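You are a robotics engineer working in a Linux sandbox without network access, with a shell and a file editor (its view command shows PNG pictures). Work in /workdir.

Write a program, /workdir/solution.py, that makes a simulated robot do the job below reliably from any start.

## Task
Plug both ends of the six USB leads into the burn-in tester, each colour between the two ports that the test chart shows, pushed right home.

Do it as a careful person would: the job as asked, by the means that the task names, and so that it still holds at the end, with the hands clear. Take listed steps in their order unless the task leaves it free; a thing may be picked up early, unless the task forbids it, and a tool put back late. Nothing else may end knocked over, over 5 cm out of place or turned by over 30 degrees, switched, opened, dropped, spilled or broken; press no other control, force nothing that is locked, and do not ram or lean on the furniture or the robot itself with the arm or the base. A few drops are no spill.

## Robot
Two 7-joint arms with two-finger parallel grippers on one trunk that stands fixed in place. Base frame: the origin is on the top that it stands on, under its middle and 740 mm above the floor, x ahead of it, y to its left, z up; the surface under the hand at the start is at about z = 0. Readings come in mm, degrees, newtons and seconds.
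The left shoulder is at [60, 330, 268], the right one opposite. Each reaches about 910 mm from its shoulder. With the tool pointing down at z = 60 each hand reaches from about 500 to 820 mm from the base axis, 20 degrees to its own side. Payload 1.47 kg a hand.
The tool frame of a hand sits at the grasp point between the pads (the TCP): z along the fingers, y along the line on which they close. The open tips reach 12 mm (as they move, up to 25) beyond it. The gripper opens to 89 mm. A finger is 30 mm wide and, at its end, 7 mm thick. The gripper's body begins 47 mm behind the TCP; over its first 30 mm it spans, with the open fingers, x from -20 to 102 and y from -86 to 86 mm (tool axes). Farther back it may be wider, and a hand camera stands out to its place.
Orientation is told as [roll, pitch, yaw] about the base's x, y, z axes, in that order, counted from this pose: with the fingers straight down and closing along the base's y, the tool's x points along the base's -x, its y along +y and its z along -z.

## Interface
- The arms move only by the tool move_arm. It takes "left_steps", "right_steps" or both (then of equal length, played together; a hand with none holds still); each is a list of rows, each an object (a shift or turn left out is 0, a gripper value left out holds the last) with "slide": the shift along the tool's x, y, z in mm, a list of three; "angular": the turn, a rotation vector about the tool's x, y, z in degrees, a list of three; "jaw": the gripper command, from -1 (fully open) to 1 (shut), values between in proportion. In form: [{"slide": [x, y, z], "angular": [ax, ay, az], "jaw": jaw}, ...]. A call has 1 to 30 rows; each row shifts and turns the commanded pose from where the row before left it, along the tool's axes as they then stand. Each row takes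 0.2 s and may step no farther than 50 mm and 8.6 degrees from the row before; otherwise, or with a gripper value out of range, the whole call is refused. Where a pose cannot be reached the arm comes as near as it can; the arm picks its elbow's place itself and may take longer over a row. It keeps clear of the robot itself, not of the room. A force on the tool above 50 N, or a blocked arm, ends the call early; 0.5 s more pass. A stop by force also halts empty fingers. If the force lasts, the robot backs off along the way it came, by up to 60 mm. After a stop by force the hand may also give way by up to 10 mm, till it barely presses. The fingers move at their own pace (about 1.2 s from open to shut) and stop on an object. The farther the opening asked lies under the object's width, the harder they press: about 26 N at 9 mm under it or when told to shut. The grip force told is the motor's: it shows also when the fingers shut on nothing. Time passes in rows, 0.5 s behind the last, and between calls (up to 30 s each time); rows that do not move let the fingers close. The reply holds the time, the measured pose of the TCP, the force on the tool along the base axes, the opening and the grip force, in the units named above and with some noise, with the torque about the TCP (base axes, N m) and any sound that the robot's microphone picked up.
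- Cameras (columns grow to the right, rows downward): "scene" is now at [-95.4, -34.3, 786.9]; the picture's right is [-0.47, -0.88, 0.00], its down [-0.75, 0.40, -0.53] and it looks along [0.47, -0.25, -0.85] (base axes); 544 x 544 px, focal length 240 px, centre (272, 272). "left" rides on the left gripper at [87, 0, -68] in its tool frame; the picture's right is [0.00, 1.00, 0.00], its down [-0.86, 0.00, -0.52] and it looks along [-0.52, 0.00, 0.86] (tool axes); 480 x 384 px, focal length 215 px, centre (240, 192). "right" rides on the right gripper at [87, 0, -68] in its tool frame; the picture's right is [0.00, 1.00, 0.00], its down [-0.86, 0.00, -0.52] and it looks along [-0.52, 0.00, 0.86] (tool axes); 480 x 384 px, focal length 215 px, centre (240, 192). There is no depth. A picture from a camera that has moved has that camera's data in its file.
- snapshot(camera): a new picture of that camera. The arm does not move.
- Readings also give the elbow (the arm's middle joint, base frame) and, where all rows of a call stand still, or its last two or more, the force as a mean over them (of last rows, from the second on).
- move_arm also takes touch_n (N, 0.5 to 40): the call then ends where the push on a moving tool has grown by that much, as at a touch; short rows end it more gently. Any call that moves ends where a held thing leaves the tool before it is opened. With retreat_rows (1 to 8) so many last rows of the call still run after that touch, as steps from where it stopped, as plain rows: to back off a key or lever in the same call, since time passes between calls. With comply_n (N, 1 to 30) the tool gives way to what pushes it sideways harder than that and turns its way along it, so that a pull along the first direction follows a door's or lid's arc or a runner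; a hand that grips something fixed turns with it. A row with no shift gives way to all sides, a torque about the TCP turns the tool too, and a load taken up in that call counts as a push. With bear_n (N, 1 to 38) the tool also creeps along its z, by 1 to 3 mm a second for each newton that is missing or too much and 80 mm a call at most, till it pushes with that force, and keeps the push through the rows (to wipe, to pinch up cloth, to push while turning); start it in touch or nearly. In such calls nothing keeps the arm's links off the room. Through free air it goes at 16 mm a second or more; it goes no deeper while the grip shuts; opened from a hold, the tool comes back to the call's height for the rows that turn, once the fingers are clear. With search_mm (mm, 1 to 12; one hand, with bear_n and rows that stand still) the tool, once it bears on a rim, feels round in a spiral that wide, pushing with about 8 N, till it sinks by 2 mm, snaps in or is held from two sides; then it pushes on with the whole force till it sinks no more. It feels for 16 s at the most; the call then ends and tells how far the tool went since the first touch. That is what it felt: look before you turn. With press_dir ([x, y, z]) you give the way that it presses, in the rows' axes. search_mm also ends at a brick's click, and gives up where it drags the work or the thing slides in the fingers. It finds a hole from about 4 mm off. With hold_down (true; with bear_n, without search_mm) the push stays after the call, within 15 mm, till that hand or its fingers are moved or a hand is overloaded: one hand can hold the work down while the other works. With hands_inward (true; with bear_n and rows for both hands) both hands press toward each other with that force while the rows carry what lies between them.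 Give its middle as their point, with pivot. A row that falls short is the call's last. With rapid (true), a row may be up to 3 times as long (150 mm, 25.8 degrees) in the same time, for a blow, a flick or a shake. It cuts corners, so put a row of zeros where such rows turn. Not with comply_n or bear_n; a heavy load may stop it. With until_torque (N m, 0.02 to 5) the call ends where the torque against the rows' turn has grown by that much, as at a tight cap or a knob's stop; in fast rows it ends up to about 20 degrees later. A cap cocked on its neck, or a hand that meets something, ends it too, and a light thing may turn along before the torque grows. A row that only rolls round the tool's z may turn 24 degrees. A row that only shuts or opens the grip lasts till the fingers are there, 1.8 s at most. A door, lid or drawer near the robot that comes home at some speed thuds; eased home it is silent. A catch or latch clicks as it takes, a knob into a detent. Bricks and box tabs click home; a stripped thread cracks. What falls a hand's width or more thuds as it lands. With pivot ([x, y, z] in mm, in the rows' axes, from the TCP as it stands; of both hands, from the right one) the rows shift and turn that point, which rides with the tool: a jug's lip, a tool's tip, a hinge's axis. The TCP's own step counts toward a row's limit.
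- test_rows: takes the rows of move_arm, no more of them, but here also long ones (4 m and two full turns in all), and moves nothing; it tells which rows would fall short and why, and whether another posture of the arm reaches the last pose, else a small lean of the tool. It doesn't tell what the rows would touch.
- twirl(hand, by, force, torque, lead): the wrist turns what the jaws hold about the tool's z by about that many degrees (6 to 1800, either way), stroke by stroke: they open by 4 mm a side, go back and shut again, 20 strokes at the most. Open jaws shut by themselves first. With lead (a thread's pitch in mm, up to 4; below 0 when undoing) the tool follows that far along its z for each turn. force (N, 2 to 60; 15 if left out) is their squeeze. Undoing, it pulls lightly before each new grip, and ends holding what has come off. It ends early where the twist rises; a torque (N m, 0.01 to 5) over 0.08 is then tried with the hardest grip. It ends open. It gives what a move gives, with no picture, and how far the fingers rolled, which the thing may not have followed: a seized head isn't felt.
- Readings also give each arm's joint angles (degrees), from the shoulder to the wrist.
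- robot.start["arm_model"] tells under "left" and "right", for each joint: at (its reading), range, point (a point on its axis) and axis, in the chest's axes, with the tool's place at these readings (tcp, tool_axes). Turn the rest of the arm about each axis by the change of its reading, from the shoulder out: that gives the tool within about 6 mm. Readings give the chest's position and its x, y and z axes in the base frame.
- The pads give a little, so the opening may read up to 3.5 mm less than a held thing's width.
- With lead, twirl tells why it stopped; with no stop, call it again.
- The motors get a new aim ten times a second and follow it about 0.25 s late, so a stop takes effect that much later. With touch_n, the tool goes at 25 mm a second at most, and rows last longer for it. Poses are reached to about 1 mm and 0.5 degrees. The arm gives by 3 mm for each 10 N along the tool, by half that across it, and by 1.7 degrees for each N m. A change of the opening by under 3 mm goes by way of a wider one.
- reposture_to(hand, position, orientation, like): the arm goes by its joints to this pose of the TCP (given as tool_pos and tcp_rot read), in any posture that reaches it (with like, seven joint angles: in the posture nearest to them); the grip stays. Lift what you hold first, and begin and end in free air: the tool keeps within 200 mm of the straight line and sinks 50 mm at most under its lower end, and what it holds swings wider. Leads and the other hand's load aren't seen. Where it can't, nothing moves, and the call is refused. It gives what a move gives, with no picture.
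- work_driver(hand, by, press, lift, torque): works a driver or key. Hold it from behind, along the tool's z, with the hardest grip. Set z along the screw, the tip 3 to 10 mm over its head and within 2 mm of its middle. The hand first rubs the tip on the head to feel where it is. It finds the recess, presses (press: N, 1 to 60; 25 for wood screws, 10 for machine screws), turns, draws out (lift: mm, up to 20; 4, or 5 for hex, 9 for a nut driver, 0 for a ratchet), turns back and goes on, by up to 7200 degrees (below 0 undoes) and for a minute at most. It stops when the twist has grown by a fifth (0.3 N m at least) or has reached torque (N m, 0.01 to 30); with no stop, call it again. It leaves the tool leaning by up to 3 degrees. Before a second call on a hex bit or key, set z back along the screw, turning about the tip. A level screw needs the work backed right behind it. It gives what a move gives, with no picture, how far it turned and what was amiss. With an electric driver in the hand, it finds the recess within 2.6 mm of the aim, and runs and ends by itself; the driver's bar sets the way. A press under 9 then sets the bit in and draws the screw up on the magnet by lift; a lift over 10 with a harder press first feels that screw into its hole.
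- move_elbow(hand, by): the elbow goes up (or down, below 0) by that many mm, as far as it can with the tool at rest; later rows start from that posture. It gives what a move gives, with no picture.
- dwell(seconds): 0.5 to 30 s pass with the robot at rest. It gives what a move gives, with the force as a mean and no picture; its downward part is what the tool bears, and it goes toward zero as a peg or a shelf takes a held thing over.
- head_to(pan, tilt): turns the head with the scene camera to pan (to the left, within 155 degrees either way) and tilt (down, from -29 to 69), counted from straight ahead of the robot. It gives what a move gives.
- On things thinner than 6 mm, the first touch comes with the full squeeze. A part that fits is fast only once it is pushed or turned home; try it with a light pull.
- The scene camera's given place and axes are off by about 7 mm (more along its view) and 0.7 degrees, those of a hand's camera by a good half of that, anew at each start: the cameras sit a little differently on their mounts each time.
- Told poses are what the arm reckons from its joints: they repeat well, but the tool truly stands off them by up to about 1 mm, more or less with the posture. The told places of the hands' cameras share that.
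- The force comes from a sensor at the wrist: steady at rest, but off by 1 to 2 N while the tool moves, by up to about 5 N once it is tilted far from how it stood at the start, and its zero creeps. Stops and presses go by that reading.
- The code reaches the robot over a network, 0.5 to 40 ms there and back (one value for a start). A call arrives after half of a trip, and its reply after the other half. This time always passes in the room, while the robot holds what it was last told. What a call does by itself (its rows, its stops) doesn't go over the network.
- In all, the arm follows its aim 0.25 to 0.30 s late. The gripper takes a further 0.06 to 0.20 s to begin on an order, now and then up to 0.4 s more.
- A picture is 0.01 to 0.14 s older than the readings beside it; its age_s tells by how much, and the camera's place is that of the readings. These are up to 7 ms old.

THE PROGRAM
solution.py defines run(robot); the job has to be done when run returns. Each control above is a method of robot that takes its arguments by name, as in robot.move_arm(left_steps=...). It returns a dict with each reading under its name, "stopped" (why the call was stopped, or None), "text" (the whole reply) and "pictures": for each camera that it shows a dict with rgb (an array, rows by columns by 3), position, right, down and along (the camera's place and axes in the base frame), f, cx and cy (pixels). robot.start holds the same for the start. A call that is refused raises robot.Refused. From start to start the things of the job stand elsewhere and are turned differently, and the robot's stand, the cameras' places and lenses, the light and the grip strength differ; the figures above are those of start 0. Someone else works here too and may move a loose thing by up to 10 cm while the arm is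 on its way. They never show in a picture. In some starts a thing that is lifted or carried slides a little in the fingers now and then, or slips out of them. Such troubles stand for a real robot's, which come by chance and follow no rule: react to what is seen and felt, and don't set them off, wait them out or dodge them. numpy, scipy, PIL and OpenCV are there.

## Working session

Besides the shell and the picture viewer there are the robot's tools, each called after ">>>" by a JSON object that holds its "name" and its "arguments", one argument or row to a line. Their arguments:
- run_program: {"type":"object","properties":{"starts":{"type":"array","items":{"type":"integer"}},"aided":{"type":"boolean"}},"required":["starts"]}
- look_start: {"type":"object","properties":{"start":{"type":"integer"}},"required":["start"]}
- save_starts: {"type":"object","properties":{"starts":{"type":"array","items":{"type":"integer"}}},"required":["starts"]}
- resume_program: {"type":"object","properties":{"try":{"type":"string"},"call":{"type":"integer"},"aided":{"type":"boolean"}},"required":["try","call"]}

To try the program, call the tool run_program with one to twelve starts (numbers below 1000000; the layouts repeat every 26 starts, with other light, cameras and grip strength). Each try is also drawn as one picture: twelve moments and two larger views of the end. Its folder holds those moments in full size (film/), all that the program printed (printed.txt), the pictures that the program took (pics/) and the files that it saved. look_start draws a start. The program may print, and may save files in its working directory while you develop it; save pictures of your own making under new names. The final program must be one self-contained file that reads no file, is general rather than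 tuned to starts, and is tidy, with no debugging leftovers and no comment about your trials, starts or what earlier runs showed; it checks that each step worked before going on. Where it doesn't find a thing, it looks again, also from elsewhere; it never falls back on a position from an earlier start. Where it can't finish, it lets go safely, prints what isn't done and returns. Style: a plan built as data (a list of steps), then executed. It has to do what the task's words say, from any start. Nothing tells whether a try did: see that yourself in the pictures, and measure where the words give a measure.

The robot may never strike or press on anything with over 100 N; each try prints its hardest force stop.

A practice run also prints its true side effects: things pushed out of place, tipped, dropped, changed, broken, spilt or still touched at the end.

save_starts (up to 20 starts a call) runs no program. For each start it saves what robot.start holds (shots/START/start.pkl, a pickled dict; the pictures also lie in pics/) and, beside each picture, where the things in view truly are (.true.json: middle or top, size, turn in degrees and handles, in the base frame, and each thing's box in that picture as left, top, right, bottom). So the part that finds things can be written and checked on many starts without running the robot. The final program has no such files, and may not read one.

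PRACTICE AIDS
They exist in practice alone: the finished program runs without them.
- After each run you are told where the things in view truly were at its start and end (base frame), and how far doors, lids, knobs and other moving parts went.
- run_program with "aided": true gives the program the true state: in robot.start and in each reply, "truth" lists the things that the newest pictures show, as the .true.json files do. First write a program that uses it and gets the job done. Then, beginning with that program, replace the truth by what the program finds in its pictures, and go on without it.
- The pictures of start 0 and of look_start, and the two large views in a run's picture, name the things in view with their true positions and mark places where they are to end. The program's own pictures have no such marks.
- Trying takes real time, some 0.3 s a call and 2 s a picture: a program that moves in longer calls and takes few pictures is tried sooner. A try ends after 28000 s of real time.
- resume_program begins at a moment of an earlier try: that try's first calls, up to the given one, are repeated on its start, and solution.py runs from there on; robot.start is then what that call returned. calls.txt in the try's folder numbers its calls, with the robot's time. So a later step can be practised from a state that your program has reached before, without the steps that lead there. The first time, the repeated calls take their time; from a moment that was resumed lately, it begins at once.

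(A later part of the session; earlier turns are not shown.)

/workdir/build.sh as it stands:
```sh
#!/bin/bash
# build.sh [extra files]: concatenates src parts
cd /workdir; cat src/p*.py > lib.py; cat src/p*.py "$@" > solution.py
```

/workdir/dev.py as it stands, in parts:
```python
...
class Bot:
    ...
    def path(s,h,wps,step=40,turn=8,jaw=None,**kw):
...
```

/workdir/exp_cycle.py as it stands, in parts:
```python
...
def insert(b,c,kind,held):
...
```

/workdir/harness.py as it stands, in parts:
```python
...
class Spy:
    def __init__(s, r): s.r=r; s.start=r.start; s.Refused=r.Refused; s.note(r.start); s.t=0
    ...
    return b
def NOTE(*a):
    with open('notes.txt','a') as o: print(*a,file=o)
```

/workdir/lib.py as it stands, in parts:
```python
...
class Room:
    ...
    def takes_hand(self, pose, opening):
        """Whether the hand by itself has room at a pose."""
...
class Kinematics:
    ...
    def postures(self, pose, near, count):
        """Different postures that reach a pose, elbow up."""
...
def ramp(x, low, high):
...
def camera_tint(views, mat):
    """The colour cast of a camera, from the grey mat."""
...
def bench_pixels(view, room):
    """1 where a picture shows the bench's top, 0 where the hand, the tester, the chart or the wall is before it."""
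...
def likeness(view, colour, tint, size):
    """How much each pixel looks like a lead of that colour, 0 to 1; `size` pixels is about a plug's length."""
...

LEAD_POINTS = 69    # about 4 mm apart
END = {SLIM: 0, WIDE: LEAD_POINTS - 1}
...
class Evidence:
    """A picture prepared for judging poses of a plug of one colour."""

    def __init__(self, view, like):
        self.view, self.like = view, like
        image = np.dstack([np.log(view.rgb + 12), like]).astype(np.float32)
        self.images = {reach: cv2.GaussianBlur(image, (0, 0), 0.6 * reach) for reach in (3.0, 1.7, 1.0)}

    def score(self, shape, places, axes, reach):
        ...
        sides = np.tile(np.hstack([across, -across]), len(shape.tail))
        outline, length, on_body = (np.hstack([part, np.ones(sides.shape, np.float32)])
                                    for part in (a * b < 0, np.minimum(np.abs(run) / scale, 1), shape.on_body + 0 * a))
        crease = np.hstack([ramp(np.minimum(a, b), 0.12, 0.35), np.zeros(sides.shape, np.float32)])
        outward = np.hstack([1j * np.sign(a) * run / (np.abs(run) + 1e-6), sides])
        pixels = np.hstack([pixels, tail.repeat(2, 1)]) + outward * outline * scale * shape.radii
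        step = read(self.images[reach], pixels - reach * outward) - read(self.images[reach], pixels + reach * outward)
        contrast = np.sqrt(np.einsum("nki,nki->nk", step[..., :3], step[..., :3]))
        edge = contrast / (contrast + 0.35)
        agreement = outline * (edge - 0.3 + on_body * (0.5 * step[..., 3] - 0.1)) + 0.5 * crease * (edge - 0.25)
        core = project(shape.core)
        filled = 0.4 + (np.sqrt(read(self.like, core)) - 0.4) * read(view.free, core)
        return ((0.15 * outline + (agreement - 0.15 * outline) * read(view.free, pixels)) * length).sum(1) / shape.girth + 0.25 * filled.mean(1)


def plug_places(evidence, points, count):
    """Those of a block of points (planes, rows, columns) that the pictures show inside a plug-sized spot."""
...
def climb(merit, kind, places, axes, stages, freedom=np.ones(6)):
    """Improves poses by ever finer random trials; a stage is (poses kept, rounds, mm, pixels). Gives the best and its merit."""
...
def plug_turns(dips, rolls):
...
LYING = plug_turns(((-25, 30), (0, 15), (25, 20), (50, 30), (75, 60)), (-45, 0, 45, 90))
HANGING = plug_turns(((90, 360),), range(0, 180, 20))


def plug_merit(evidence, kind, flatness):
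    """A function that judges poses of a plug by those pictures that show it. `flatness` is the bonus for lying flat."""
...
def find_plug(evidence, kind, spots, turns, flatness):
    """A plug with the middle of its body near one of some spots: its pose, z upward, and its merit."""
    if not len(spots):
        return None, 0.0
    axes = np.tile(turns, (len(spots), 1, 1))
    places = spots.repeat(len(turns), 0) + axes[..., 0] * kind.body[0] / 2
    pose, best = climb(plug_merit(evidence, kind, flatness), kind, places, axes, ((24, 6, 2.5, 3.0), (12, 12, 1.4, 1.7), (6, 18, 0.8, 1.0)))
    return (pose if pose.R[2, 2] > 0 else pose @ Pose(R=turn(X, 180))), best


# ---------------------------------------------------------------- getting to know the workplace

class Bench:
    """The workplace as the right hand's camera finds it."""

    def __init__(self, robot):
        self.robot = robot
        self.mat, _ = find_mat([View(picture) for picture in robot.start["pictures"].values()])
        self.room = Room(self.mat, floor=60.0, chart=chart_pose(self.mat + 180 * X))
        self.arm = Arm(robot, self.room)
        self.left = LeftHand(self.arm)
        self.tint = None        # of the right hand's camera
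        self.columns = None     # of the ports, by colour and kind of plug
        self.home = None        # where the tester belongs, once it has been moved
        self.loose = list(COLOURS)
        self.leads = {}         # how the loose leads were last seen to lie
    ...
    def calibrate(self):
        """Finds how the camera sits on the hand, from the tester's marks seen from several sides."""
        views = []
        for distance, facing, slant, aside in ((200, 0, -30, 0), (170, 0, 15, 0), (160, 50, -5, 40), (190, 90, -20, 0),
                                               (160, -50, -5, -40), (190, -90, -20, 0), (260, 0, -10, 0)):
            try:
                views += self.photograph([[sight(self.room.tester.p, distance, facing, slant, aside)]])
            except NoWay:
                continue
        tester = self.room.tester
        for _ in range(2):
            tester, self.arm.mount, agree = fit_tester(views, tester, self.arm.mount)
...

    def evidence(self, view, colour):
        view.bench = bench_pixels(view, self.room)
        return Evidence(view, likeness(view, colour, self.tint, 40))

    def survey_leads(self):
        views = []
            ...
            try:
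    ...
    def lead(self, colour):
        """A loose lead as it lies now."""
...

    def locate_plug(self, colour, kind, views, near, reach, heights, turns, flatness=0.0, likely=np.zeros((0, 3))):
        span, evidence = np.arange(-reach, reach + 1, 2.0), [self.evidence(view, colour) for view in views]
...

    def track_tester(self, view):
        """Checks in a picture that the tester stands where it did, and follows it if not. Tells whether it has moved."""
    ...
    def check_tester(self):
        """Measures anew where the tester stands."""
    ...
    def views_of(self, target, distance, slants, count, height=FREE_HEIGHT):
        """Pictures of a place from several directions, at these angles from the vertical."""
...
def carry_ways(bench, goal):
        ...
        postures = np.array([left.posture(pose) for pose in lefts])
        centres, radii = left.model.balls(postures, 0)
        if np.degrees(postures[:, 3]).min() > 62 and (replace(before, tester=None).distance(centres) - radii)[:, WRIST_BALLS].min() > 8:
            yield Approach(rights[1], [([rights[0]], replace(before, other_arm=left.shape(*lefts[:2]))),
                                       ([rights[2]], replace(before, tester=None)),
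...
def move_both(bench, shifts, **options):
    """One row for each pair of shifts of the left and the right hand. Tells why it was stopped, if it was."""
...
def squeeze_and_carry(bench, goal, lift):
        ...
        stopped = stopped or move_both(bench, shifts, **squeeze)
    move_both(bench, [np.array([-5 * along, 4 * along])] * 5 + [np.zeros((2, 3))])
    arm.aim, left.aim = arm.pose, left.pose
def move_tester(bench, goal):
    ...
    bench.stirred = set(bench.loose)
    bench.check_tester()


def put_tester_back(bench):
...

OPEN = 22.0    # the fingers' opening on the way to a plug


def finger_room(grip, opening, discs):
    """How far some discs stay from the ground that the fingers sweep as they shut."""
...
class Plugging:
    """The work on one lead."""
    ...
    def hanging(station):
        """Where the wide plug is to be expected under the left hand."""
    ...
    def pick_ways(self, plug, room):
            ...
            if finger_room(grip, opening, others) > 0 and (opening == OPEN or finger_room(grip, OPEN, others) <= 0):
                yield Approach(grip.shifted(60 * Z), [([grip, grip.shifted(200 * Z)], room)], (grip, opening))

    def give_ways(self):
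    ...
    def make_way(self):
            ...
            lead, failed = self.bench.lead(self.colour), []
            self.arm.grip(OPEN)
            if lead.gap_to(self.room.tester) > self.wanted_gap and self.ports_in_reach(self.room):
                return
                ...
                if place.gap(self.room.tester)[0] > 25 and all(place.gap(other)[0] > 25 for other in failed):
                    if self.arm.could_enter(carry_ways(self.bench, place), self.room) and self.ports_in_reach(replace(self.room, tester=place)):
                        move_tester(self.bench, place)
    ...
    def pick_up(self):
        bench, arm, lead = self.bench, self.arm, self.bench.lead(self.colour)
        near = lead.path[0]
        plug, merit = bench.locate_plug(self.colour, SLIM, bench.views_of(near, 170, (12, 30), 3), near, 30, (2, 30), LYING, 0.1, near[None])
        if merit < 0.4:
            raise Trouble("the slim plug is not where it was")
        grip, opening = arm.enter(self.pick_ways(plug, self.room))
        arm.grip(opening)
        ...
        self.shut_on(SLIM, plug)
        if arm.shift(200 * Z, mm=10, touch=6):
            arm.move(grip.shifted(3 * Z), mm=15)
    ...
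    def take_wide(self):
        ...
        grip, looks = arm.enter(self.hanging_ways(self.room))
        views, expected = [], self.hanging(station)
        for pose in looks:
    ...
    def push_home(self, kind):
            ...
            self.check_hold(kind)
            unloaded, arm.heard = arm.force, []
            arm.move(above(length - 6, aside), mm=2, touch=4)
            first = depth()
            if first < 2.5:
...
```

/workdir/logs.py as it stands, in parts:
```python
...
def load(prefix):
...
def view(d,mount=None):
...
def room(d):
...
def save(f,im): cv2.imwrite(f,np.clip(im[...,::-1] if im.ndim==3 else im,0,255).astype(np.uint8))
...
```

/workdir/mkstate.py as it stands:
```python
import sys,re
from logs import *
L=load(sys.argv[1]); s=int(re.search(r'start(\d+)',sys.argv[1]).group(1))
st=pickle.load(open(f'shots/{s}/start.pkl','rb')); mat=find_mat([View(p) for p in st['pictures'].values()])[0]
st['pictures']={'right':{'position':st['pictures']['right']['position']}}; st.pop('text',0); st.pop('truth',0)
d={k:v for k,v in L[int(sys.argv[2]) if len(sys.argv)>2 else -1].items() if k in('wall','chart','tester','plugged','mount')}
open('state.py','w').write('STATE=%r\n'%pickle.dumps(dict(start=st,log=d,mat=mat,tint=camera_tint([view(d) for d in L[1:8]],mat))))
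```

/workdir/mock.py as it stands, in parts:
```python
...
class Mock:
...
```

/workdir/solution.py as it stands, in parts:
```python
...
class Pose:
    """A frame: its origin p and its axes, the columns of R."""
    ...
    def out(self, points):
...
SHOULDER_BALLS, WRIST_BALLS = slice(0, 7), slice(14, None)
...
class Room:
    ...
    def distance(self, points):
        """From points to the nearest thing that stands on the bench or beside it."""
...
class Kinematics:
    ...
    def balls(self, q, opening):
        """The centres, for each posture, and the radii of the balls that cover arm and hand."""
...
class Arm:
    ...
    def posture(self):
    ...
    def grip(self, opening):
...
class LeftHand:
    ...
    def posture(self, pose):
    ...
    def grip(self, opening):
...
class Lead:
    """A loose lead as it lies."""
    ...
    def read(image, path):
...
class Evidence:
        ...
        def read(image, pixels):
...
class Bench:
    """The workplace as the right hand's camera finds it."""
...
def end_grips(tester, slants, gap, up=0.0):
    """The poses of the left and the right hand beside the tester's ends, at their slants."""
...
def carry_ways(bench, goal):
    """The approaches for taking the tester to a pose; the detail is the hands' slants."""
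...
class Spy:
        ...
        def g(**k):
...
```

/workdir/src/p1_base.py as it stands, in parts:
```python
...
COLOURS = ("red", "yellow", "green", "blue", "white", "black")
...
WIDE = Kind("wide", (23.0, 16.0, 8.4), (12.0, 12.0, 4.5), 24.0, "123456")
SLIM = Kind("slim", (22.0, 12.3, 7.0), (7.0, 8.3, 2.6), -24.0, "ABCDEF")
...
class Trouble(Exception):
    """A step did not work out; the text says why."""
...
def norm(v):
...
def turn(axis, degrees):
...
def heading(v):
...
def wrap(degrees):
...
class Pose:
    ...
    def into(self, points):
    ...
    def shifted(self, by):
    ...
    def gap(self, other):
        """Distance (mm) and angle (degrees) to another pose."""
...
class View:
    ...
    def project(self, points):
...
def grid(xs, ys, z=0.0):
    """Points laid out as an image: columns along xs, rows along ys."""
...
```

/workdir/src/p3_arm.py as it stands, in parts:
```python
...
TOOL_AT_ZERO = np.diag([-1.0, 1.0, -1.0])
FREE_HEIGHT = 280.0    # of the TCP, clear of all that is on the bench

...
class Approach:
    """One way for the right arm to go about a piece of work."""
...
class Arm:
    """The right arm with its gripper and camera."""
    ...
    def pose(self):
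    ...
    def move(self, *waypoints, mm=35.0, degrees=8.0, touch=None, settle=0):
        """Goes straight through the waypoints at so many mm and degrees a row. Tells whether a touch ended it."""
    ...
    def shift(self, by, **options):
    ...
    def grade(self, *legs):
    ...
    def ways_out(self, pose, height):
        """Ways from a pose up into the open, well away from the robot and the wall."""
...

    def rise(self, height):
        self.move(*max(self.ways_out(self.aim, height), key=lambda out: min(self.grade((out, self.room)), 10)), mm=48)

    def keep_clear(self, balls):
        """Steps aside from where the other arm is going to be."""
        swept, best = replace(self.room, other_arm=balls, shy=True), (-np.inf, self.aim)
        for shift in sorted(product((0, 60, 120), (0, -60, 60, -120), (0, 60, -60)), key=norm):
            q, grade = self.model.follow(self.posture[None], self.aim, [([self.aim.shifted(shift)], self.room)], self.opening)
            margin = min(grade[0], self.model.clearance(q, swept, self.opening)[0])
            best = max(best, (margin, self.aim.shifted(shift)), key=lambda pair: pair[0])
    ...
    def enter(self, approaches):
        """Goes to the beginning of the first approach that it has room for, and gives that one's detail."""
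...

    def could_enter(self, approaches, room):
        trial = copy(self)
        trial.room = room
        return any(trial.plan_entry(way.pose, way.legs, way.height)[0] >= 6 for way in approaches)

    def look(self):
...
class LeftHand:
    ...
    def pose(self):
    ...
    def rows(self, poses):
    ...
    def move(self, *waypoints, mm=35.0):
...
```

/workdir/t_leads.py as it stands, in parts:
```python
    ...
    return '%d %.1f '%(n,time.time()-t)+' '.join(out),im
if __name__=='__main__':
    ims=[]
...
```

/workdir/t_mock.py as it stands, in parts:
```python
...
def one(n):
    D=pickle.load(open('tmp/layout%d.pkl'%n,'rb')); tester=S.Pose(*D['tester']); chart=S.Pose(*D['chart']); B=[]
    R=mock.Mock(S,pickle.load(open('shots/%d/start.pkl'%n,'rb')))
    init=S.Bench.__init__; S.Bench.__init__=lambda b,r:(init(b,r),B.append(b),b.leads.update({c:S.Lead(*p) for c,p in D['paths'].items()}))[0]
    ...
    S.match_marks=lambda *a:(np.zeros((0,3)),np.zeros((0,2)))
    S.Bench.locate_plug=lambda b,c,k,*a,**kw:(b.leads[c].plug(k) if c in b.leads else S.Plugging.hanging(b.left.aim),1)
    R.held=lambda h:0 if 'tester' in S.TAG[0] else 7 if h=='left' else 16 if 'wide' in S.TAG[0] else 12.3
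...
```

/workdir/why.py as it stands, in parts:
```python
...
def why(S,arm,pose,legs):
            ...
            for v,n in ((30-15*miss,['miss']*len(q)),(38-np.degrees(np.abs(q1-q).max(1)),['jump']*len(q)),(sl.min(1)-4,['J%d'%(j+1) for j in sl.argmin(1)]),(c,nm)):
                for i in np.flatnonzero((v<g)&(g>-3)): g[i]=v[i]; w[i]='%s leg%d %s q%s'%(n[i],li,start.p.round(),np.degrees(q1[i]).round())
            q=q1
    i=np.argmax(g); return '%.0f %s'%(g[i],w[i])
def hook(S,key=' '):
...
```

```bash
cd /workdir; export OMP_NUM_THREADS=1 OPENBLAS_NUM_THREADS=1
tail -3 /tmp/m10/trace.txt | cut -c1-220
sed -i "s/def hook(S):/def hook(S,key=' '):/; s/if ' ' in S.TAG\[0\]/if key in S.TAG[0]/" why.py
cat >> why.py <<'E'
    ce=S.Arm.could_enter
    def could(arm,ways,room):
        ways=list(ways); ok=ce(arm,ways,room)
        if not ok and key in S.TAG[0]:
            t=S.copy(arm); t.room=room; print('\n  CANNOT',len(ways),room.tester.p[:2].round())
            for w in ways[:9]: print('    ',why(S,t,w.pose,w.legs))
        return ok
    S.Arm.could_enter=could
E
WHY="black lead: get" python t_mock.py 0 | head -30 | cut -c1-150
```

```text
79 125.1 black lead: pick it up move_arm {'right_steps': 1} -> [321.0, -367.4, 26.0] [0.0, 0.0, 170.03] q [48, 25, -69, 145, -136, -34, 132] F [0, 0, 0] w 12.3   
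80 129.6 black lead: pick it up move_arm {'right_steps': 20, 'touch_n': 6.0} -> [321.0, -367.4, 226.0] [-0.0, 0.0, 170.03] q [92, 28, -121, 130, -154, -68, 147] F [0, 0, 0] w 12.3   
81 131.7 black lead: give it to the left hand move_arm {'right_steps': 8} -> [433.2, -371.8, 477.2] [2.73, 14.87, 170.46] q [50, 15, -76, 65, -164, -95, 170] F [0, 0, 0] w 12.3   
0 [cpu 25 t 487 gap 13] blu:a5 whi:a15 gre:a5 yel:drag(i11,tilt0,0,60) yel:a15 
  CANNOT 0 [ 344. -332.]

  CANNOT 0 [ 344. -332.]

  CANNOT 0 [ 344. -332.]

  CANNOT 3 [ 344. -332.]
     -3 self0 leg1 [ 340. -478.   52.] q[-103.  -37.   83.  155.   56.   46.  -67.]
     -3 room11 leg1 [ 347. -478.  190.] q[ 68. -68. -67. 131. -52. 105.  26.]
     -3 room15 leg2 [ 358. -583.   51.] q[  94.  -38. -121.  118.  -44.   80.    1.]

  CANNOT 0 [ 344. -332.]

  CANNOT 0 [ 344. -332.]

  CANNOT 3 [ 344. -332.]
     -3 self0 leg1 [ 340. -478.   52.] q[-104.  -38.   83.  155.   57.   47.  -68.]
     -3 room11 leg2 [ 357. -531.   52.] q[ 69. -50. -96. 135. -58.  74.  14.]
     -3 other7 leg1 [ 353. -479.  216.] q[  56.   71. -107.  118.   37.  107.  -70.]

  CANNOT 3 [ 344. -332.]
     -3 self0 leg1 [ 340. -478.   52.] q[-104.  -41.   84.  155.   60.   49.  -69.]
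     -3 room11 leg1 [ 347. -478.  162.] q[ 67. -68. -71. 134. -54. 101.  26.]
     -3 room11 leg0 [ 353. -479.  271.] q[ 93. -77. -62. 107. -47. 137.  40.]

  CANNOT 3 [ 344. -332.]
     -3 self0 leg1 [ 340. -478.   52.] q[-103.  -37.   83.  155.   57.   46.  -67.]
     -3 room11 leg1 [ 347. -478.  217.] q[ 69. -67. -64. 128. -49. 108.  27.]
     -3 room11 leg0 [ 353. -479.  271.] q[ 88. -67. -66. 108. -44. 130.  33.]
```

```bash
cd /workdir; export OMP_NUM_THREADS=1 OPENBLAS_NUM_THREADS=1; python - <<'E'
s=open('why.py').read()
s=s.replace("(v<g)&(g>-3)","v<g").replace("i=np.argmax(g); return '%.0f %s'%(g[i],w[i])","""out={}
    for i in np.argsort(-g): out.setdefault(w[i].split()[0],'%.0f %s'%(g[i],w[i]))
    import re
    return re.sub(r'\\. *| +',' ',' | '.join(list(out.values())[:2]))""")
open('why.py','w').write(s)
E
cat > t_c.py <<'E'
import pickle,sys,why,mock
import solution as S
from solution import *
def bench(n):
    D=pickle.load(open('tmp/layout%d.pkl'%n,'rb')); b=Bench(mock.Mock(S,pickle.load(open('shots/%d/start.pkl'%n,'rb'))))
    b.room.tester,b.room.chart,b.room.floor=Pose(*D['tester']),Pose(*D['chart']),0.; b.leads={c:Lead(*p) for c,p in D['paths'].items()}; b.stirred=set()
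    b.columns={(c,k):k.labels.index(l) for k,ls in ((S.WIDE,'123456'),(S.SLIM,'CAEBFD')) for c,l in zip(S.COLOURS,ls)}; return b
if __name__=='__main__':
    b=bench(0); b.arm.grip(0); T=b.room.tester; print(b.mat)
    for sh in (-100,100):
        for w in carry_ways(b,T@Pose(sh*X)): print(sh,w.detail,why.why(S,b.arm,w.pose,w.legs))
        for tilt in (15,30,45):
            P=np.array([b.left.posture(end_grips(t,(tilt,0),18,up)[0]) for t in (T,T@Pose(sh*X)) for up in (0,220)]); c,r=b.left.model.balls(P,0); d=(replace(b.room,tester=None).distance(c)-r)[:,WRIST_BALLS]
            print(tilt,np.degrees(P[:,3]).round(),d.min(1).round(),d.argmin(1))
E
python t_c.py
```

```text
[ 381.9 -346.6    0. ]
15 [113.  98. 131. 117.] [91. 82. 18. -9.] [9 0 0 0]
30 [122. 114. 135. 129.] [ 65.  36.   1. -51.] [ 0  0 11  0]
45 [127. 123. 133. 137.] [ 30.  14. -20. -71.] [ 0  0 11  0]
100 (15, 0) 10 room37 leg1 [ 340 -478 52 ] q[ 39 -21 -73 158 -37 34 0 ] | 10 room40 leg1 [ 340 -478 52 ] q[-42 -8 15 160 4 28 -30 ]
100 (15, -15) 10 room40 leg1 [ 347 -478 52 ] q[-93 5 68 146 -14 47 -12 ] | 9 room15 leg2 [ 344 -578 52 ] q[ 73 -29 -109 134 -43 59 -3 ]
100 (15, -30) 10 room40 leg1 [ 353 -478 51 ] q[-58 17 38 131 -21 66 -4 ] | 10 room15 leg2 [ 351 -578 51 ] q[-77 29 48 121 -36 73 -5 ]
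100 (30, 0) 10 room37 leg1 [ 340 -478 52 ] q[ 37 -19 -70 158 -34 33 -2 ] | 10 room15 leg2 [ 338 -578 52 ] q[ 50 -34 -96 145 -52 45 -3 ]
100 (30, -15) 10 room37 leg1 [ 347 -478 52 ] q[-95 6 70 146 -15 47 -11 ] | 10 room40 leg1 [ 347 -478 52 ] q[-86 4 61 146 -12 47 -13 ]
100 (30, -30) 10 room40 leg1 [ 353 -478 51 ] q[-59 17 39 131 -21 66 -3 ] | 9 room15 leg2 [ 351 -578 51 ] q[-78 29 49 121 -36 73 -5 ]
100 (45, 0) 10 room37 leg1 [ 340 -478 52 ] q[ 40 -22 -74 158 -39 35 1 ] | 10 room40 leg1 [ 340 -478 52 ] q[-39 -8 12 160 4 28 -29 ]
100 (45, -15) 10 room40 leg1 [ 347 -478 52 ] q[-86 4 62 146 -13 47 -13 ] | 8 miss leg3 [ 345 -578 162 ] q[-111 -12 72 131 2 65 -40 ]
100 (45, -30) 10 room40 leg1 [ 353 -478 51 ] q[-58 17 38 131 -21 66 -4 ] | 10 room15 leg2 [ 351 -578 51 ] q[-77 29 48 121 -36 73 -5 ]
15 [113.  98.  89.  72.] [ 91.  82. 163. 175.] [ 9  0 11  0]
30 [122. 114. 103.  94.] [ 65.  36. 129. 126.] [0 0 1 0]
45 [127. 123. 111. 107.] [30. 14. 83. 97.] [0 0 1 0]
```

```bash
cd /workdir; export OMP_NUM_THREADS=1 OPENBLAS_NUM_THREADS=1; cat > ed.py <<'E'
import glob
def sub(name,*pairs):
    f,=glob.glob('/workdir/src/%s*.py'%name) if '.' not in name else ['/workdir/'+name]; s=open(f).read()
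    for a,b in zip(pairs[::2],pairs[1::2]):
        if isinstance(a,tuple): i=s.index(a[0]); j=s.index(a[1],i) if a[1] else len(s); s=s[:i]+b+s[j:]
        else:
            assert s.count(a)==1,(name,s.count(a),a[:60]); s=s.replace(a,b)
    open(f,'w').write(s)
E
python - <<'E'
from ed import sub
sub('p3','''    def could_enter(self, approaches, room):
        trial = copy(self)
        trial.room = room
''','''    def could_enter(self, approaches, room, opening=OPEN):
        trial = copy(self)
        trial.room, trial.reply = room, dict(self.reply, right_width=opening)
''','FREE_HEIGHT = 280.0','OPEN = 22.0            # the fingers\' opening on the way to a plug\nFREE_HEIGHT = 280.0',
('    def rise(','    def keep_clear'),'''    def rise(self, height):
        """Goes up into the open, as near to a height as its posture allows."""
        for part in (1, 0.75, 0.5, 0):
            ways = list(self.ways_out(self.aim, self.aim.p[2] + part * (height - self.aim.p[2])))
            grades = np.minimum([self.grade((way, self.room)) for way in ways], 10)
            if grades.max() >= min(0, self.grade(([self.aim], self.room)) - 1):
                return self.move(*ways[np.argmax(grades)], mm=48)

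''')
sub('p8b','''OPEN = 22.0    # the fingers' opening on the way to a plug


''','')
sub('p8a','''        centres, radii = left.model.balls(postures, 0)
        if np.degrees(postures[:, 3]).min() > 62 and (replace(before, tester=None).distance(centres) - radii)[:, WRIST_BALLS].min() > 8:
''','''        if np.degrees(postures[:, 3]).min() > 62 and all(replace(before, tester=None).takes_hand(pose @ left.GRIP, 0) for pose in lefts[::2]):
''')
sub('p8c','''            self.arm.grip(OPEN)
            if lead.gap_to''','''            if lead.gap_to''','''            self.arm.grip(OPEN)
            if self.arm.could''','''            if self.arm.could''','carry_ways(self.bench, place), self.room)','carry_ways(self.bench, place), self.room, 0)',
'''        near = lead.path[0]
''','''        near = lead.path[0]
        arm.grip(OPEN)
''',
'''                yield Approach(grip.shifted(60 * Z), [([grip, grip.shifted(200 * Z)], room)], (grip, opening))
''','''                outward = np.clip(340 - norm((grip.p - self.arm.model.base)[:2]), 0, 100)
                lift = [grip.shifted(60 * Z), grip.shifted(220 * Z + outward * X)]
                yield Approach(lift[0], [([grip, *lift], room)], (grip, opening, lift))
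''','grip, opening = arm.enter(self.pick','grip, opening, lift = arm.enter(self.pick',
'if arm.shift(200 * Z, mm=10, touch=6):','if arm.move(*lift, mm=10, touch=6):')
E
./build.sh harness.py; time python t_mock.py
```

```text
< truncated: earlier output is in /tmp/bash_jobs.1000/43fffdf566de/stdout >
lead: take the slim plug back
yel:a-5 blu:a-5 TROUBLE 331 green lead: bring the slim plug within reach the arm has no room for it
bla:CARRY(14,44) bla:a-5 red:CARRY(16,-164) red:drag(i11,tilt0,40,40) red:drag(i14,tilt6,0,-20) red:a15 put:SLIDE(-30,114)
5 [cpu 34 t 946 gap 13] whi:drag(i8,tilt6,-20,0) whi:drag(i1,tilt0,40,-40) whi:a15 yel:a15 bla:a15 gre:a15 blu:a5 red:CARRY(28,-101) red:a15 put:SLIDE(-27,98)
6 [cpu 45 t 948 gap 13] red:a-5 bla:a5 whi:drag(i14,tilt0,140,-20) whi:a5 yel:a-5 gre:drag(i1,tilt0,140,-40) gre:a5 blu:drag(i56,tilt6,80,180) blu:a-5
7 [cpu 28 t 823 gap 8] yel:drag(i14,tilt6,60,0) yel:a15 bla:drag(i8,tilt0,20,20) bla:a15 blu:a15 gre:a15 whi:a5 red:a15
8 [cpu 30 t 477 gap 13] red:a-15 whi:a-5 yel:drag(i1,tilt0,80,20) yel:drag(i8,tilt0,0,20) TROUBLE 314 yellow lead: take the slim plug back the arm has no room for it
9 [cpu 46 t 693 gap 13] bla:drag(i5,tilt25,100,-20) bla:a5 whi:a-5 yel:drag(i50,tilt0,100,160) yel:drag(i1,tilt0,20,0) yel:drag(i1,tilt0,-20,0) yel:drag(i1,tilt0,20,0) yel:drag(i1,tilt0,-20,0) yel:drag(i1,tilt0,20,0) TROUBLE 448 yellow lead: bring the slim plug within reach the slim plug stays out of reach
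10 [cpu 41 t 880 gap 12] bla:a5 yel:drag(i29,tilt0,120,40) yel:a5 blu:drag(i1,tilt7,40,40) blu:a5 gre:a5 red:a5 whi:drag(i17,tilt0,-20,60) whi:a15
11 [cpu 38 t 862 gap 13] bla:a15 whi:drag(i8,tilt0,20,80) whi:a5 red:a15 yel:a15 blu:drag(i8,tilt0,100,40) blu:a15 gre:a15
12 [cpu 39 t 919 gap 9] red:CARRY(-10,-28) red:a15 whi:a5 yel:drag(i0,tilt25,120,-80) yel:a15 blu:drag(i0,tilt25,140,-40) blu:a15 bla:CARRY(21,56) bla:a15 gre:a15 put:SLIDE(-12,-32)
13 [cpu 39 t 909 gap 5] yel:a5 bla:a-5 whi:a15 gre:a5 blu:a5 red:CARRY(37,-102) red:a15 put:SLIDE(-37,100)
14 [cpu 55 t 1085 gap 13] whi:a5 yel:a15 gre:a5 blu:drag(i14,tilt6,80,80) blu:a15 bla:CARRY(-17,73) bla:a5 red:CARRY(-28,-162) red:a5 put:SLIDE(44,83)
15 [cpu 54 t 1258 gap -33] bla:drag(i23,tilt0,80,-120) bla:a-15   ARMS TOUCH -4 (np.int64(26), np.int64(2)) black lead: take the slim plug back
yel:a-5 blu:a-15 gre:a-5 red:CARRY(-29,-149) red:drag(i20,tilt0,120,140) red:a-5   ARMS TOUCH -16 (np.int64(25), np.int64(2)) red lead: take the slim plug back
  ARMS TOUCH -17 (np.int64(25), np.int64(2)) red lead: take the slim plug back
whi:drag(i0,tilt25,60,60) whi:a15   ARMS TOUCH -25 (np.int64(25), np.int64(0)) white lead: take the slim plug back
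  ARMS TOUCH -33 (np.int64(26), np.int64(1)) white lead: take the slim plug back
put:SLIDE(29,146)
16 [cpu 32 t 889 gap 13] red:a5 whi:a-5 yel:a15 gre:a-5 blu:a5 bla:CARRY(12,101) bla:a15 put:SLIDE(-13,-103)
18 [cpu 46 t 507 gap 13] yel:drag(i11,tilt25,100,-100) yel:a-5 red:drag(i5,tilt25,0,20) red:drag(i8,tilt6,-20,0) red:drag(i14,tilt6,20,0) red:drag(i8,tilt6,-20,0) red:drag(i14,tilt6,20,0) red:drag(i8,tilt6,-20,0) TROUBLE 345 red lead: bring the slim plug within reach the slim plug stays out of reach
19 [cpu 42 t 794 gap 13] blu:a15 TROUBLE 133 green lead: pick it up the arm has no room for it
whi:a15 yel:a15 TROUBLE 289 black lead: get the tester out of the way there is no place for the tester
red:CARRY(-2,-89) red:drag(i8,tilt0,100,40) red:a15 put:CARRY(2,87)
20 [cpu 33 t 995 gap 7] yel:a15 whi:drag(i1,tilt0,40,-100) whi:a15 bla:a15 gre:a15 blu:a15 red:CARRY(-42,-134) red:a15 put:SLIDE(42,131)
21 [cpu 39 t 881 gap 5] red:a5 bla:drag(i20,tilt6,20,0) bla:drag(i8,tilt0,80,-80) bla:a5 yel:drag(i1,tilt7,60,-40) yel:a15 whi:a5 gre:a5 blu:drag(i1,tilt7,0,60) blu:a5
22 [cpu 66 t 1173 gap 4] yel:a15 bla:a5 red:drag(i5,tilt25,20,40) red:drag(i1,tilt0,-20,0) red:drag(i0,tilt25,20,0) red:drag(i1,tilt0,20,-20) red:a15 whi:a5 gre:drag(i8,tilt0,40,-60) gre:a5 blu:drag(i8,tilt6,0,60) blu:a15
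23 [cpu 34 t 749 gap 13] red:a15 yel:a5 bla:a15 whi:a15 blu:a5 gre:drag(i1,tilt0,-40,-60) gre:a15
24 [cpu 36 t 839 gap -2] red:a5 bla:drag(i11,tilt25,200,20) bla:a5 yel:drag(i20,tilt0,140,20) yel:a15   ARMS TOUCH -2 (np.int64(36), np.int64(17)) yellow lead: take the slim plug back
whi:a-5 gre:a-5 blu:drag(i17,tilt0,120,80) blu:a15
Still running in the background as job /tmp/bash_jobs.1000/43fffdf566de (pid 6965).
```

```bash
cd /workdir; sleep 15; head -12 /tmp/bash_jobs.1000/43fffdf566de/stdout | sed '/^5 /,$d' | cut -c1-330; sed -n '/^25 /,$p' /tmp/bash_jobs.1000/43fffdf566de/stdout
```

```text
0 [cpu 45 t 974 gap 13] blu:a5 whi:a15 gre:a5 yel:drag(i11,tilt0,0,60) yel:a15 bla:CARRY(-26,134) bla:a5 red:CARRY(-5,-239) red:a5 put:SLIDE(32,99)
1 [cpu 26 t 767 gap 13] red:drag(i8,tilt0,20,20) red:a5 bla:a15 whi:a15 yel:a-5 gre:a15 blu:drag(i20,tilt6,0,100) blu:a-5
2 [cpu 55 t 850 gap 13] bla:drag(i0,tilt25,60,60) bla:a15 whi:a15 red:SLIDE(-7,-29) red:SLIDE(-22,-29) red:a15 yel:drag(i5,tilt25,40,20) yel:drag(i14,tilt6,0,40) yel:drag(i67,tilt0,-40,-20) yel:drag(i5,tilt25,0,20) yel:drag(i20,tilt6,0,-20) yel:drag(i5,tilt25,20,-20) TROUBLE 558 yellow lead: bring the slim plug within reach the 
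3 [cpu 32 t 972 gap 13] whi:a15 blu:a15 gre:a15 yel:a15 bla:a15 red:CARRY(-16,-44) red:a15 put:SLIDE(16,42)
4 [cpu 67 t 1188 gap -35] whi:drag(i35,tilt0,120,20) whi:a15   ARMS TOUCH -4 (np.int64(26), np.int64(0)) white lead: take the slim plug back
  ARMS TOUCH -32 (np.int64(26), np.int64(1)) white lead: take the slim plug back
  ARMS TOUCH -35 (np.int64(26), np.int64(2)) white lead: take the slim plug back
yel:a-5 blu:a-5 TROUBLE 331 green lead: bring the slim plug within reach the arm has no room for it
bla:CARRY(14,44) bla:a-5 red:CARRY(16,-164) red:drag(i11,tilt0,40,40) red:drag(i14,tilt6,0,-20) red:a15 put:SLIDE(-30,114)
25 [cpu 98 t 1199 gap 13] bla:drag(i14,tilt0,-40,-20) bla:drag(i8,tilt0,40,0) bla:a5 red:a-5 whi:a15 yel:a-15 blu:a-15 gre:drag(i0,tilt25,20,0) gre:drag(i0,tilt25,20,0) gre:drag(i23,tilt0,0,-20) gre:drag(i0,tilt25,-20,0) gre:drag(i0,tilt25,20,0) gre:drag(i0,tilt25,-20,0) TROUBLE 752 green lead: bring the slim plug within reach the slim plug stays out of reach
```

```bash
cd /workdir; export OMP_NUM_THREADS=1 OPENBLAS_NUM_THREADS=1; cat > t_hang.py <<'E'
from logs import *
import sys,time
for run in sys.argv[1:]:
    A=load(run); b=Bench.__new__(Bench); R=room(A[9]); b.tint=camera_tint([view(d) for d in A[1:8]],R.mat)
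    for c in COLOURS:
        L=[d for d in A if d['tag'].startswith(c+' hang')][:2] or [d for d in A if d['tag'].startswith(c+' lead: take the hanging')][:3]
        g=[t for d in L for t in d['truth'] or [] if t['name']==c+' wide plug']
        if not g: continue
        g=g[-1]; b.room=room(L[0]); V=[view(d) for d in L]; out=[]
        for off in ((0,0,0),(7,-10,3),(-6,12,-3)):
            E=Pose(np.array(g['centre'])-5.5*Z,turn(Z,g['yaw']+90)@turn(Y,90))@Pose(off[::-1]); near=E.out(-11.5*X); t=time.time()
            likely = near + np.array(list(product((-4, 0, 4), range(-16, 17, 4), range(-8, 9, 4)))) @ E.R.T
            P,m=b.locate_plug(c,WIDE,V,near,50,near[2]+np.array([-20,30]),HANGING,likely=likely)
            out.append('%.2f %s %d'%(m,E.R.T@(P.out(-5.5*X)-g['centre']),wrap(2*(heading(P.R[:,2])-g['yaw']-90))/2))
        print(run,c,*out,'%.1fs'%(time.time()-t))
E
python t_hang.py 020_start7 020_start10
```

```text
020_start7 red 0.49 [ 1.8 -1.5 -0.3] 6 0.49 [ 1.8 -1.5 -0.4] 7 0.49 [ 1.8 -1.5 -0.4] 6 0.4s
020_start7 green 0.50 [ 1.4 -0.7  1.4] -16 0.50 [ 1.4 -0.7  1.4] -16 0.50 [ 1.4 -0.7  1.3] -16 0.4s
020_start7 white 0.26 [-20.6  17.5   6. ] 41 0.27 [-20.   19.4   3.1] 44 0.26 [-18.2  22.9  -2.2] 44 0.3s
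020_start10 red 0.53 [ 0.8 -0.2  0.2] 7 0.53 [ 0.8 -0.2  0.3] 6 0.53 [ 0.8 -0.2  0.2] 7 0.3s
020_start10 blue 0.46 [1.4 0.7 0.8] -5 0.46 [1.5 0.7 0.8] -5 0.46 [1.5 0.7 0.8] -5 0.3s
```

```bash
cd /workdir; export OMP_NUM_THREADS=1 OPENBLAS_NUM_THREADS=1; cat > tmp/l.py <<'E'
import sys; sys.path.insert(0,'.')
from logs import *
A=load('020_start7'); b=Bench.__new__(Bench); R=room(A[9]); b.tint=camera_tint([view(d) for d in A[1:8]],R.mat); rows=[]
for c in ('white','green'):
  L=[d for d in A if d['tag'].startswith(c+' hang')][:2]
  g=[t for d in L for t in d['truth'] or [] if t['name']==c+' wide plug'][-1]; b.room=room(L[0]); print(g['centre'],g['yaw'],g['tilt'])
  for d in L:
    v=view(d); e=b.evidence(v,c); x,y=v.project(g['centre']).astype(int); print(x,y,norm(v.pose.p-g['centre']))
    P=Pose(np.array(g['centre'])-5.5*Z,turn(Z,g['yaw']+90)@turn(Y,90)); print(climb(plug_merit([e],WIDE,0),WIDE,P.p[None],P.R[None],((1,8,.8,1.),))[1])
    rows.append(np.vstack([cv2.resize(cv2.getRectSubPix(np.float32(i),(130,130),(int(x),int(y)-20)),None,fx=2.4,fy=2.4,interpolation=cv2.INTER_CUBIC) for i in (v.rgb,np.dstack([e.like*255]*3))]))
save('tmp/a.png',np.hstack(rows))
E
python tmp/l.py
```

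```text
[447.0, -245.0, 229.0] -50.0 2
330 256 172.96412537796948
0.09628814578056336
148 256 173.533484300524
0.11233341813087463
[453.0, -174.0, 226.0] -52.0 3
328 256 181.92568997913602
0.5223282289505005
155 256 180.95797390963673
0.5164361906051635
```

View /workdir/tmp/a.png

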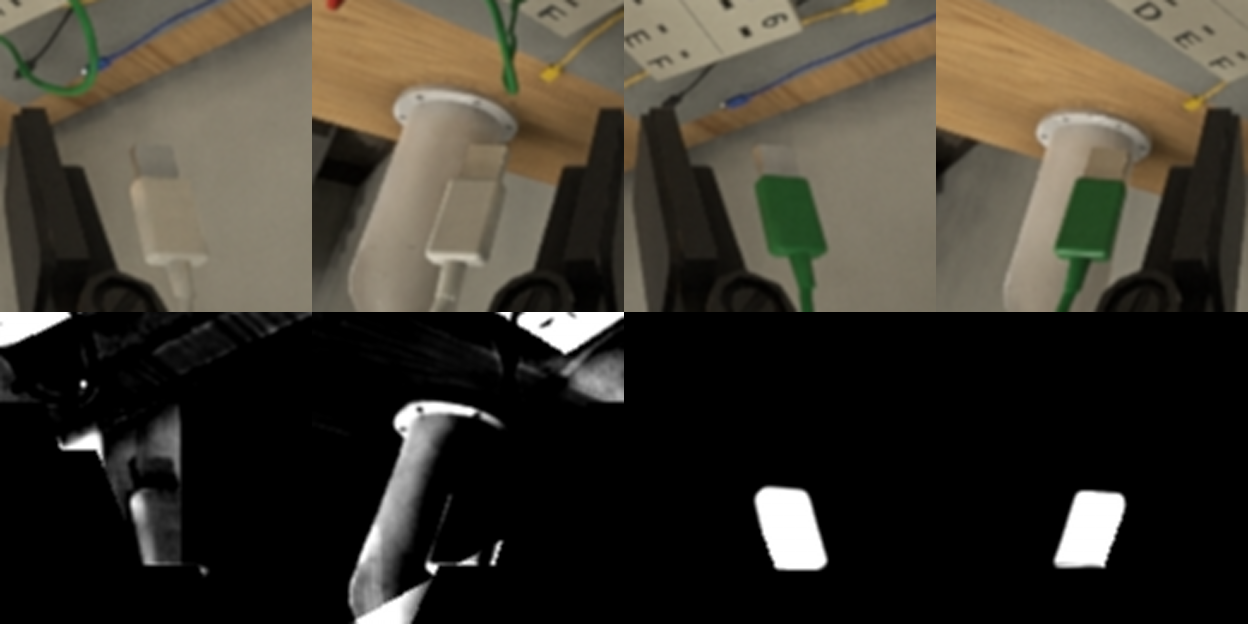

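```bash
cd /workdir; export OMP_NUM_THREADS=1 OPENBLAS_NUM_THREADS=1; python - <<'E'
from ed import sub
sub('p6b','''    def __init__(self, view, like):
        self.view, self.like = view, like
''','''    def __init__(self, view, like, contrast=0.35):
        self.view, self.like, self.contrast = view, like, contrast    # the contrast that makes half an edge
''','contrast / (contrast + 0.35)','contrast / (contrast + self.contrast)',
'HANGING = plug_turns(((90, 360),), range(0, 180, 20))\n','',
'''    return (pose if pose.R[2, 2] > 0 else pose @ Pose(R=turn(X, 180))), best
''','''    return (pose if pose.R[2, 2] > 0 else pose @ Pose(R=turn(X, 180))), best


def find_hanging_plug(evidence, expected):
    """The wide plug that hangs about plumb near an expected pose: its pose and its merit."""
    fits = plug_merit(evidence, WIDE, 0.0)

    def merit(places, axes, reach):
        far = norm(expected.into(places) / (14, 24, 18))
        return fits(places, axes, reach) - 0.1 * ramp(norm(axes[:, :2, 0]), 0.08, 0.4) - 0.08 * ramp(far, 0.6, 2)

    near, span = expected.out(-WIDE.body[0] / 2 * X), np.arange(-60, 61, 2.0)
    spots = plug_places(evidence, np.stack([near + grid(span, span, z) for z in np.arange(-30, 41, 2.0)]), 3) - WIDE.body[0] / 2 * Z
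    places = np.r_[expected.out(list(product(range(-9, 10, 3), range(-21, 22, 3), range(-15, 16, 3)))), spots]
    turns = np.array([turn(Z, twist) @ expected.R for twist in (-50, -25, 0, 25, 50)])
    pose, best = climb(merit, WIDE, places.repeat(len(turns), 0), np.tile(turns, (len(places), 1, 1)), ((40, 6, 1.6, 1.7), (12, 12, 1.2, 1.7), (6, 18, 0.8, 1.0)))
    return (pose if pose.R[:, 2] @ expected.R[:, 2] > 0 else pose @ Pose(R=turn(X, 180))), best
''')
sub('p7',('    def evidence(','    def survey_leads'),'''    def evidence(self, view, colour):
        view.bench = bench_pixels(view, self.room)
        return Evidence(view, likeness(view, colour, self.tint, 40))

''',('    def locate_plug(','    def track_tester'),'''    def locate_lying(self, colour, kind, near):
        span, evidence = np.arange(-30, 31, 2.0), [self.evidence(view, colour) for view in self.views_of(near, 170, (12, 30), 3)]
        points = np.stack([grid(span + near[0], span + near[1], z) for z in np.arange(2, 30, 2.0)])
        return find_plug(evidence, kind, np.r_[plug_places(evidence, points, 3), [near]], LYING, 0.1)

    def locate_hanging(self, colour, views, expected):
        if colour != "white":
            return find_hanging_plug([self.evidence(view, colour) for view in views], expected)
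        return find_hanging_plug([Evidence(view, paleness(view, self.tint), CON) for view in views], expected)

''')
sub('p6a','''LEAD_POINTS = 69''','''def paleness(view, tint):
    """Where a white thing might be; lit from the side, it is as grey as the wall."""
    rgb = cv2.GaussianBlur(view.rgb, (0, 0), 0.6) / tint + 1
    return np.float32(0.4 * ramp(rgb.min(2) / rgb.max(2), 0.55, 0.7) * ramp(rgb[..., 1] / np.median(rgb[..., 1]), 0.6, 0.85) * view.free)


LEAD_POINTS = 69''')
sub('t_hang.py',('            likely =','            out.append'),'            P,m=b.locate_hanging(c,V,E)\n','import sys,time','import sys,time,os,lib; lib.CON=float(os.environ.get("CON",.1))')
E
./build.sh harness.py; python t_hang.py 020_start7; for c in .05 .2; do CON=$c python t_hang.py 020_start7 | grep white; done
```

```text
020_start7 red 0.49 [ 1.8 -1.5 -0.4] 6 0.49 [ 1.8 -1.5 -0.4] 7 0.48 [ 1.8 -1.4 -0.4] 6 0.5s
020_start7 green 0.50 [ 1.4 -0.7  1.3] -16 0.50 [ 1.4 -0.7  1.4] -16 0.50 [ 1.4 -0.7  1.3] -16 0.5s
020_start7 white 0.37 [ 0.8 -1.4  0.8] 1 0.37 [ 0.8 -1.4  0.7] 0 0.36 [ 0.8 -1.4  0.7] 1 0.5s
020_start7 white 0.47 [ 0.9 -1.4  0.6] 0 0.47 [ 0.9 -1.4  0.6] 0 0.46 [ 0.9 -1.4  0.6] 0 0.4s
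020_start7 white 0.25 [ 0.5 -1.3  0.8] 1 0.25 [ 0.5 -1.3  0.8] 1 0.25 [ 0.5 -1.3  0.8] 1 0.5s
```

```bash
cd /workdir; export OMP_NUM_THREADS=1 OPENBLAS_NUM_THREADS=1; python - <<'E'
from ed import sub
sub('p7','CON)','0.1)')
sub('p8c',('        near = lead.path[0]\n','        if merit < 0.4'),'''        arm.grip(OPEN)
        plug, merit = bench.locate_lying(self.colour, SLIM, lead.path[0])
        NOTE(self.colour, 'lying', round(merit, 2), ERR(self.colour, SLIM, plug))
''',('        views, expected = [], self.hanging','        plumb ='),'''        views = []
        for pose in looks:
            arm.move(pose, settle=2)
            views.append(arm.look())
        plug, merit = bench.locate_hanging(self.colour, views, self.hanging(station))
        NOTE(self.colour, 'hang', round(merit, 2), ERR(self.colour, WIDE, plug), self.hanging(station).into(plug.p).round(), round(self.hanging(station).gap(plug)[1]))
        if merit < 0.22:
            raise Trouble("the hanging plug is not to be seen")
''','''            unloaded, arm.heard = arm.force, []
''','''            unloaded, arm.heard = arm.force, []
            NOTE(self.colour, 'held', ERR(self.colour, kind, arm.pose @ self.held))
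''')
sub('p8b','''    arm.grip(0)
''','''    arm.grip(0)
    NOTE(colour, 'drag', arm.opening, grip.p.round(), grip.R[:, 2], shift, '->', after.path[0].round(), 'call', arm.robot.n)
''')
sub('p8a','''    move_both(bench, [np.array([-5''','''    NOTE('carry', lift, shift, stopped, 'call', arm.robot.n)
    move_both(bench, [np.array([-5''','''    bench.check_tester()
''','''    bench.check_tester()
    NOTE('carried', goal.into(room.tester.p), round(goal.gap(room.tester)[1]))
''')
sub('t_mock.py',"    S.Bench.locate_plug=lambda b,c,k,*a,**kw:(b.leads[c].plug(k) if c in b.leads else S.Plugging.hanging(b.left.aim),1)","    S.Bench.locate_lying=lambda b,c,k,*a:(b.leads[c].plug(k),1); S.Bench.locate_hanging=lambda b,c,v,e:(e,1)")
sub('harness.py',('def NOTE',None),'''def NOTE(*a):
    with open('notes.txt','a') as o: print(*a,file=o)
def ERR(c,k,P):
    g=TRUTH.pop(f'{c} {k.name} plug',None)
    return g and str(P.into(g['centre'])-(-(k.body[0]-k.shell[0])/2,0,0))+' t%s'%g.get('tilt')
''')
E
./build.sh harness.py; python t_mock.py 3 7
```

```text
3 [cpu 17 t 869 gap 13] whi:a15 blu:a15 gre:a15 yel:a15 bla:a15 red:CARRY(-16,-44) red:a15 put:SLIDE(16,42)
7 [cpu 23 t 754 gap 8] yel:drag(i14,tilt6,60,0) yel:a15 bla:drag(i8,tilt0,20,20) bla:a15 blu:a15 gre:a15 whi:a5 red:a15
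```

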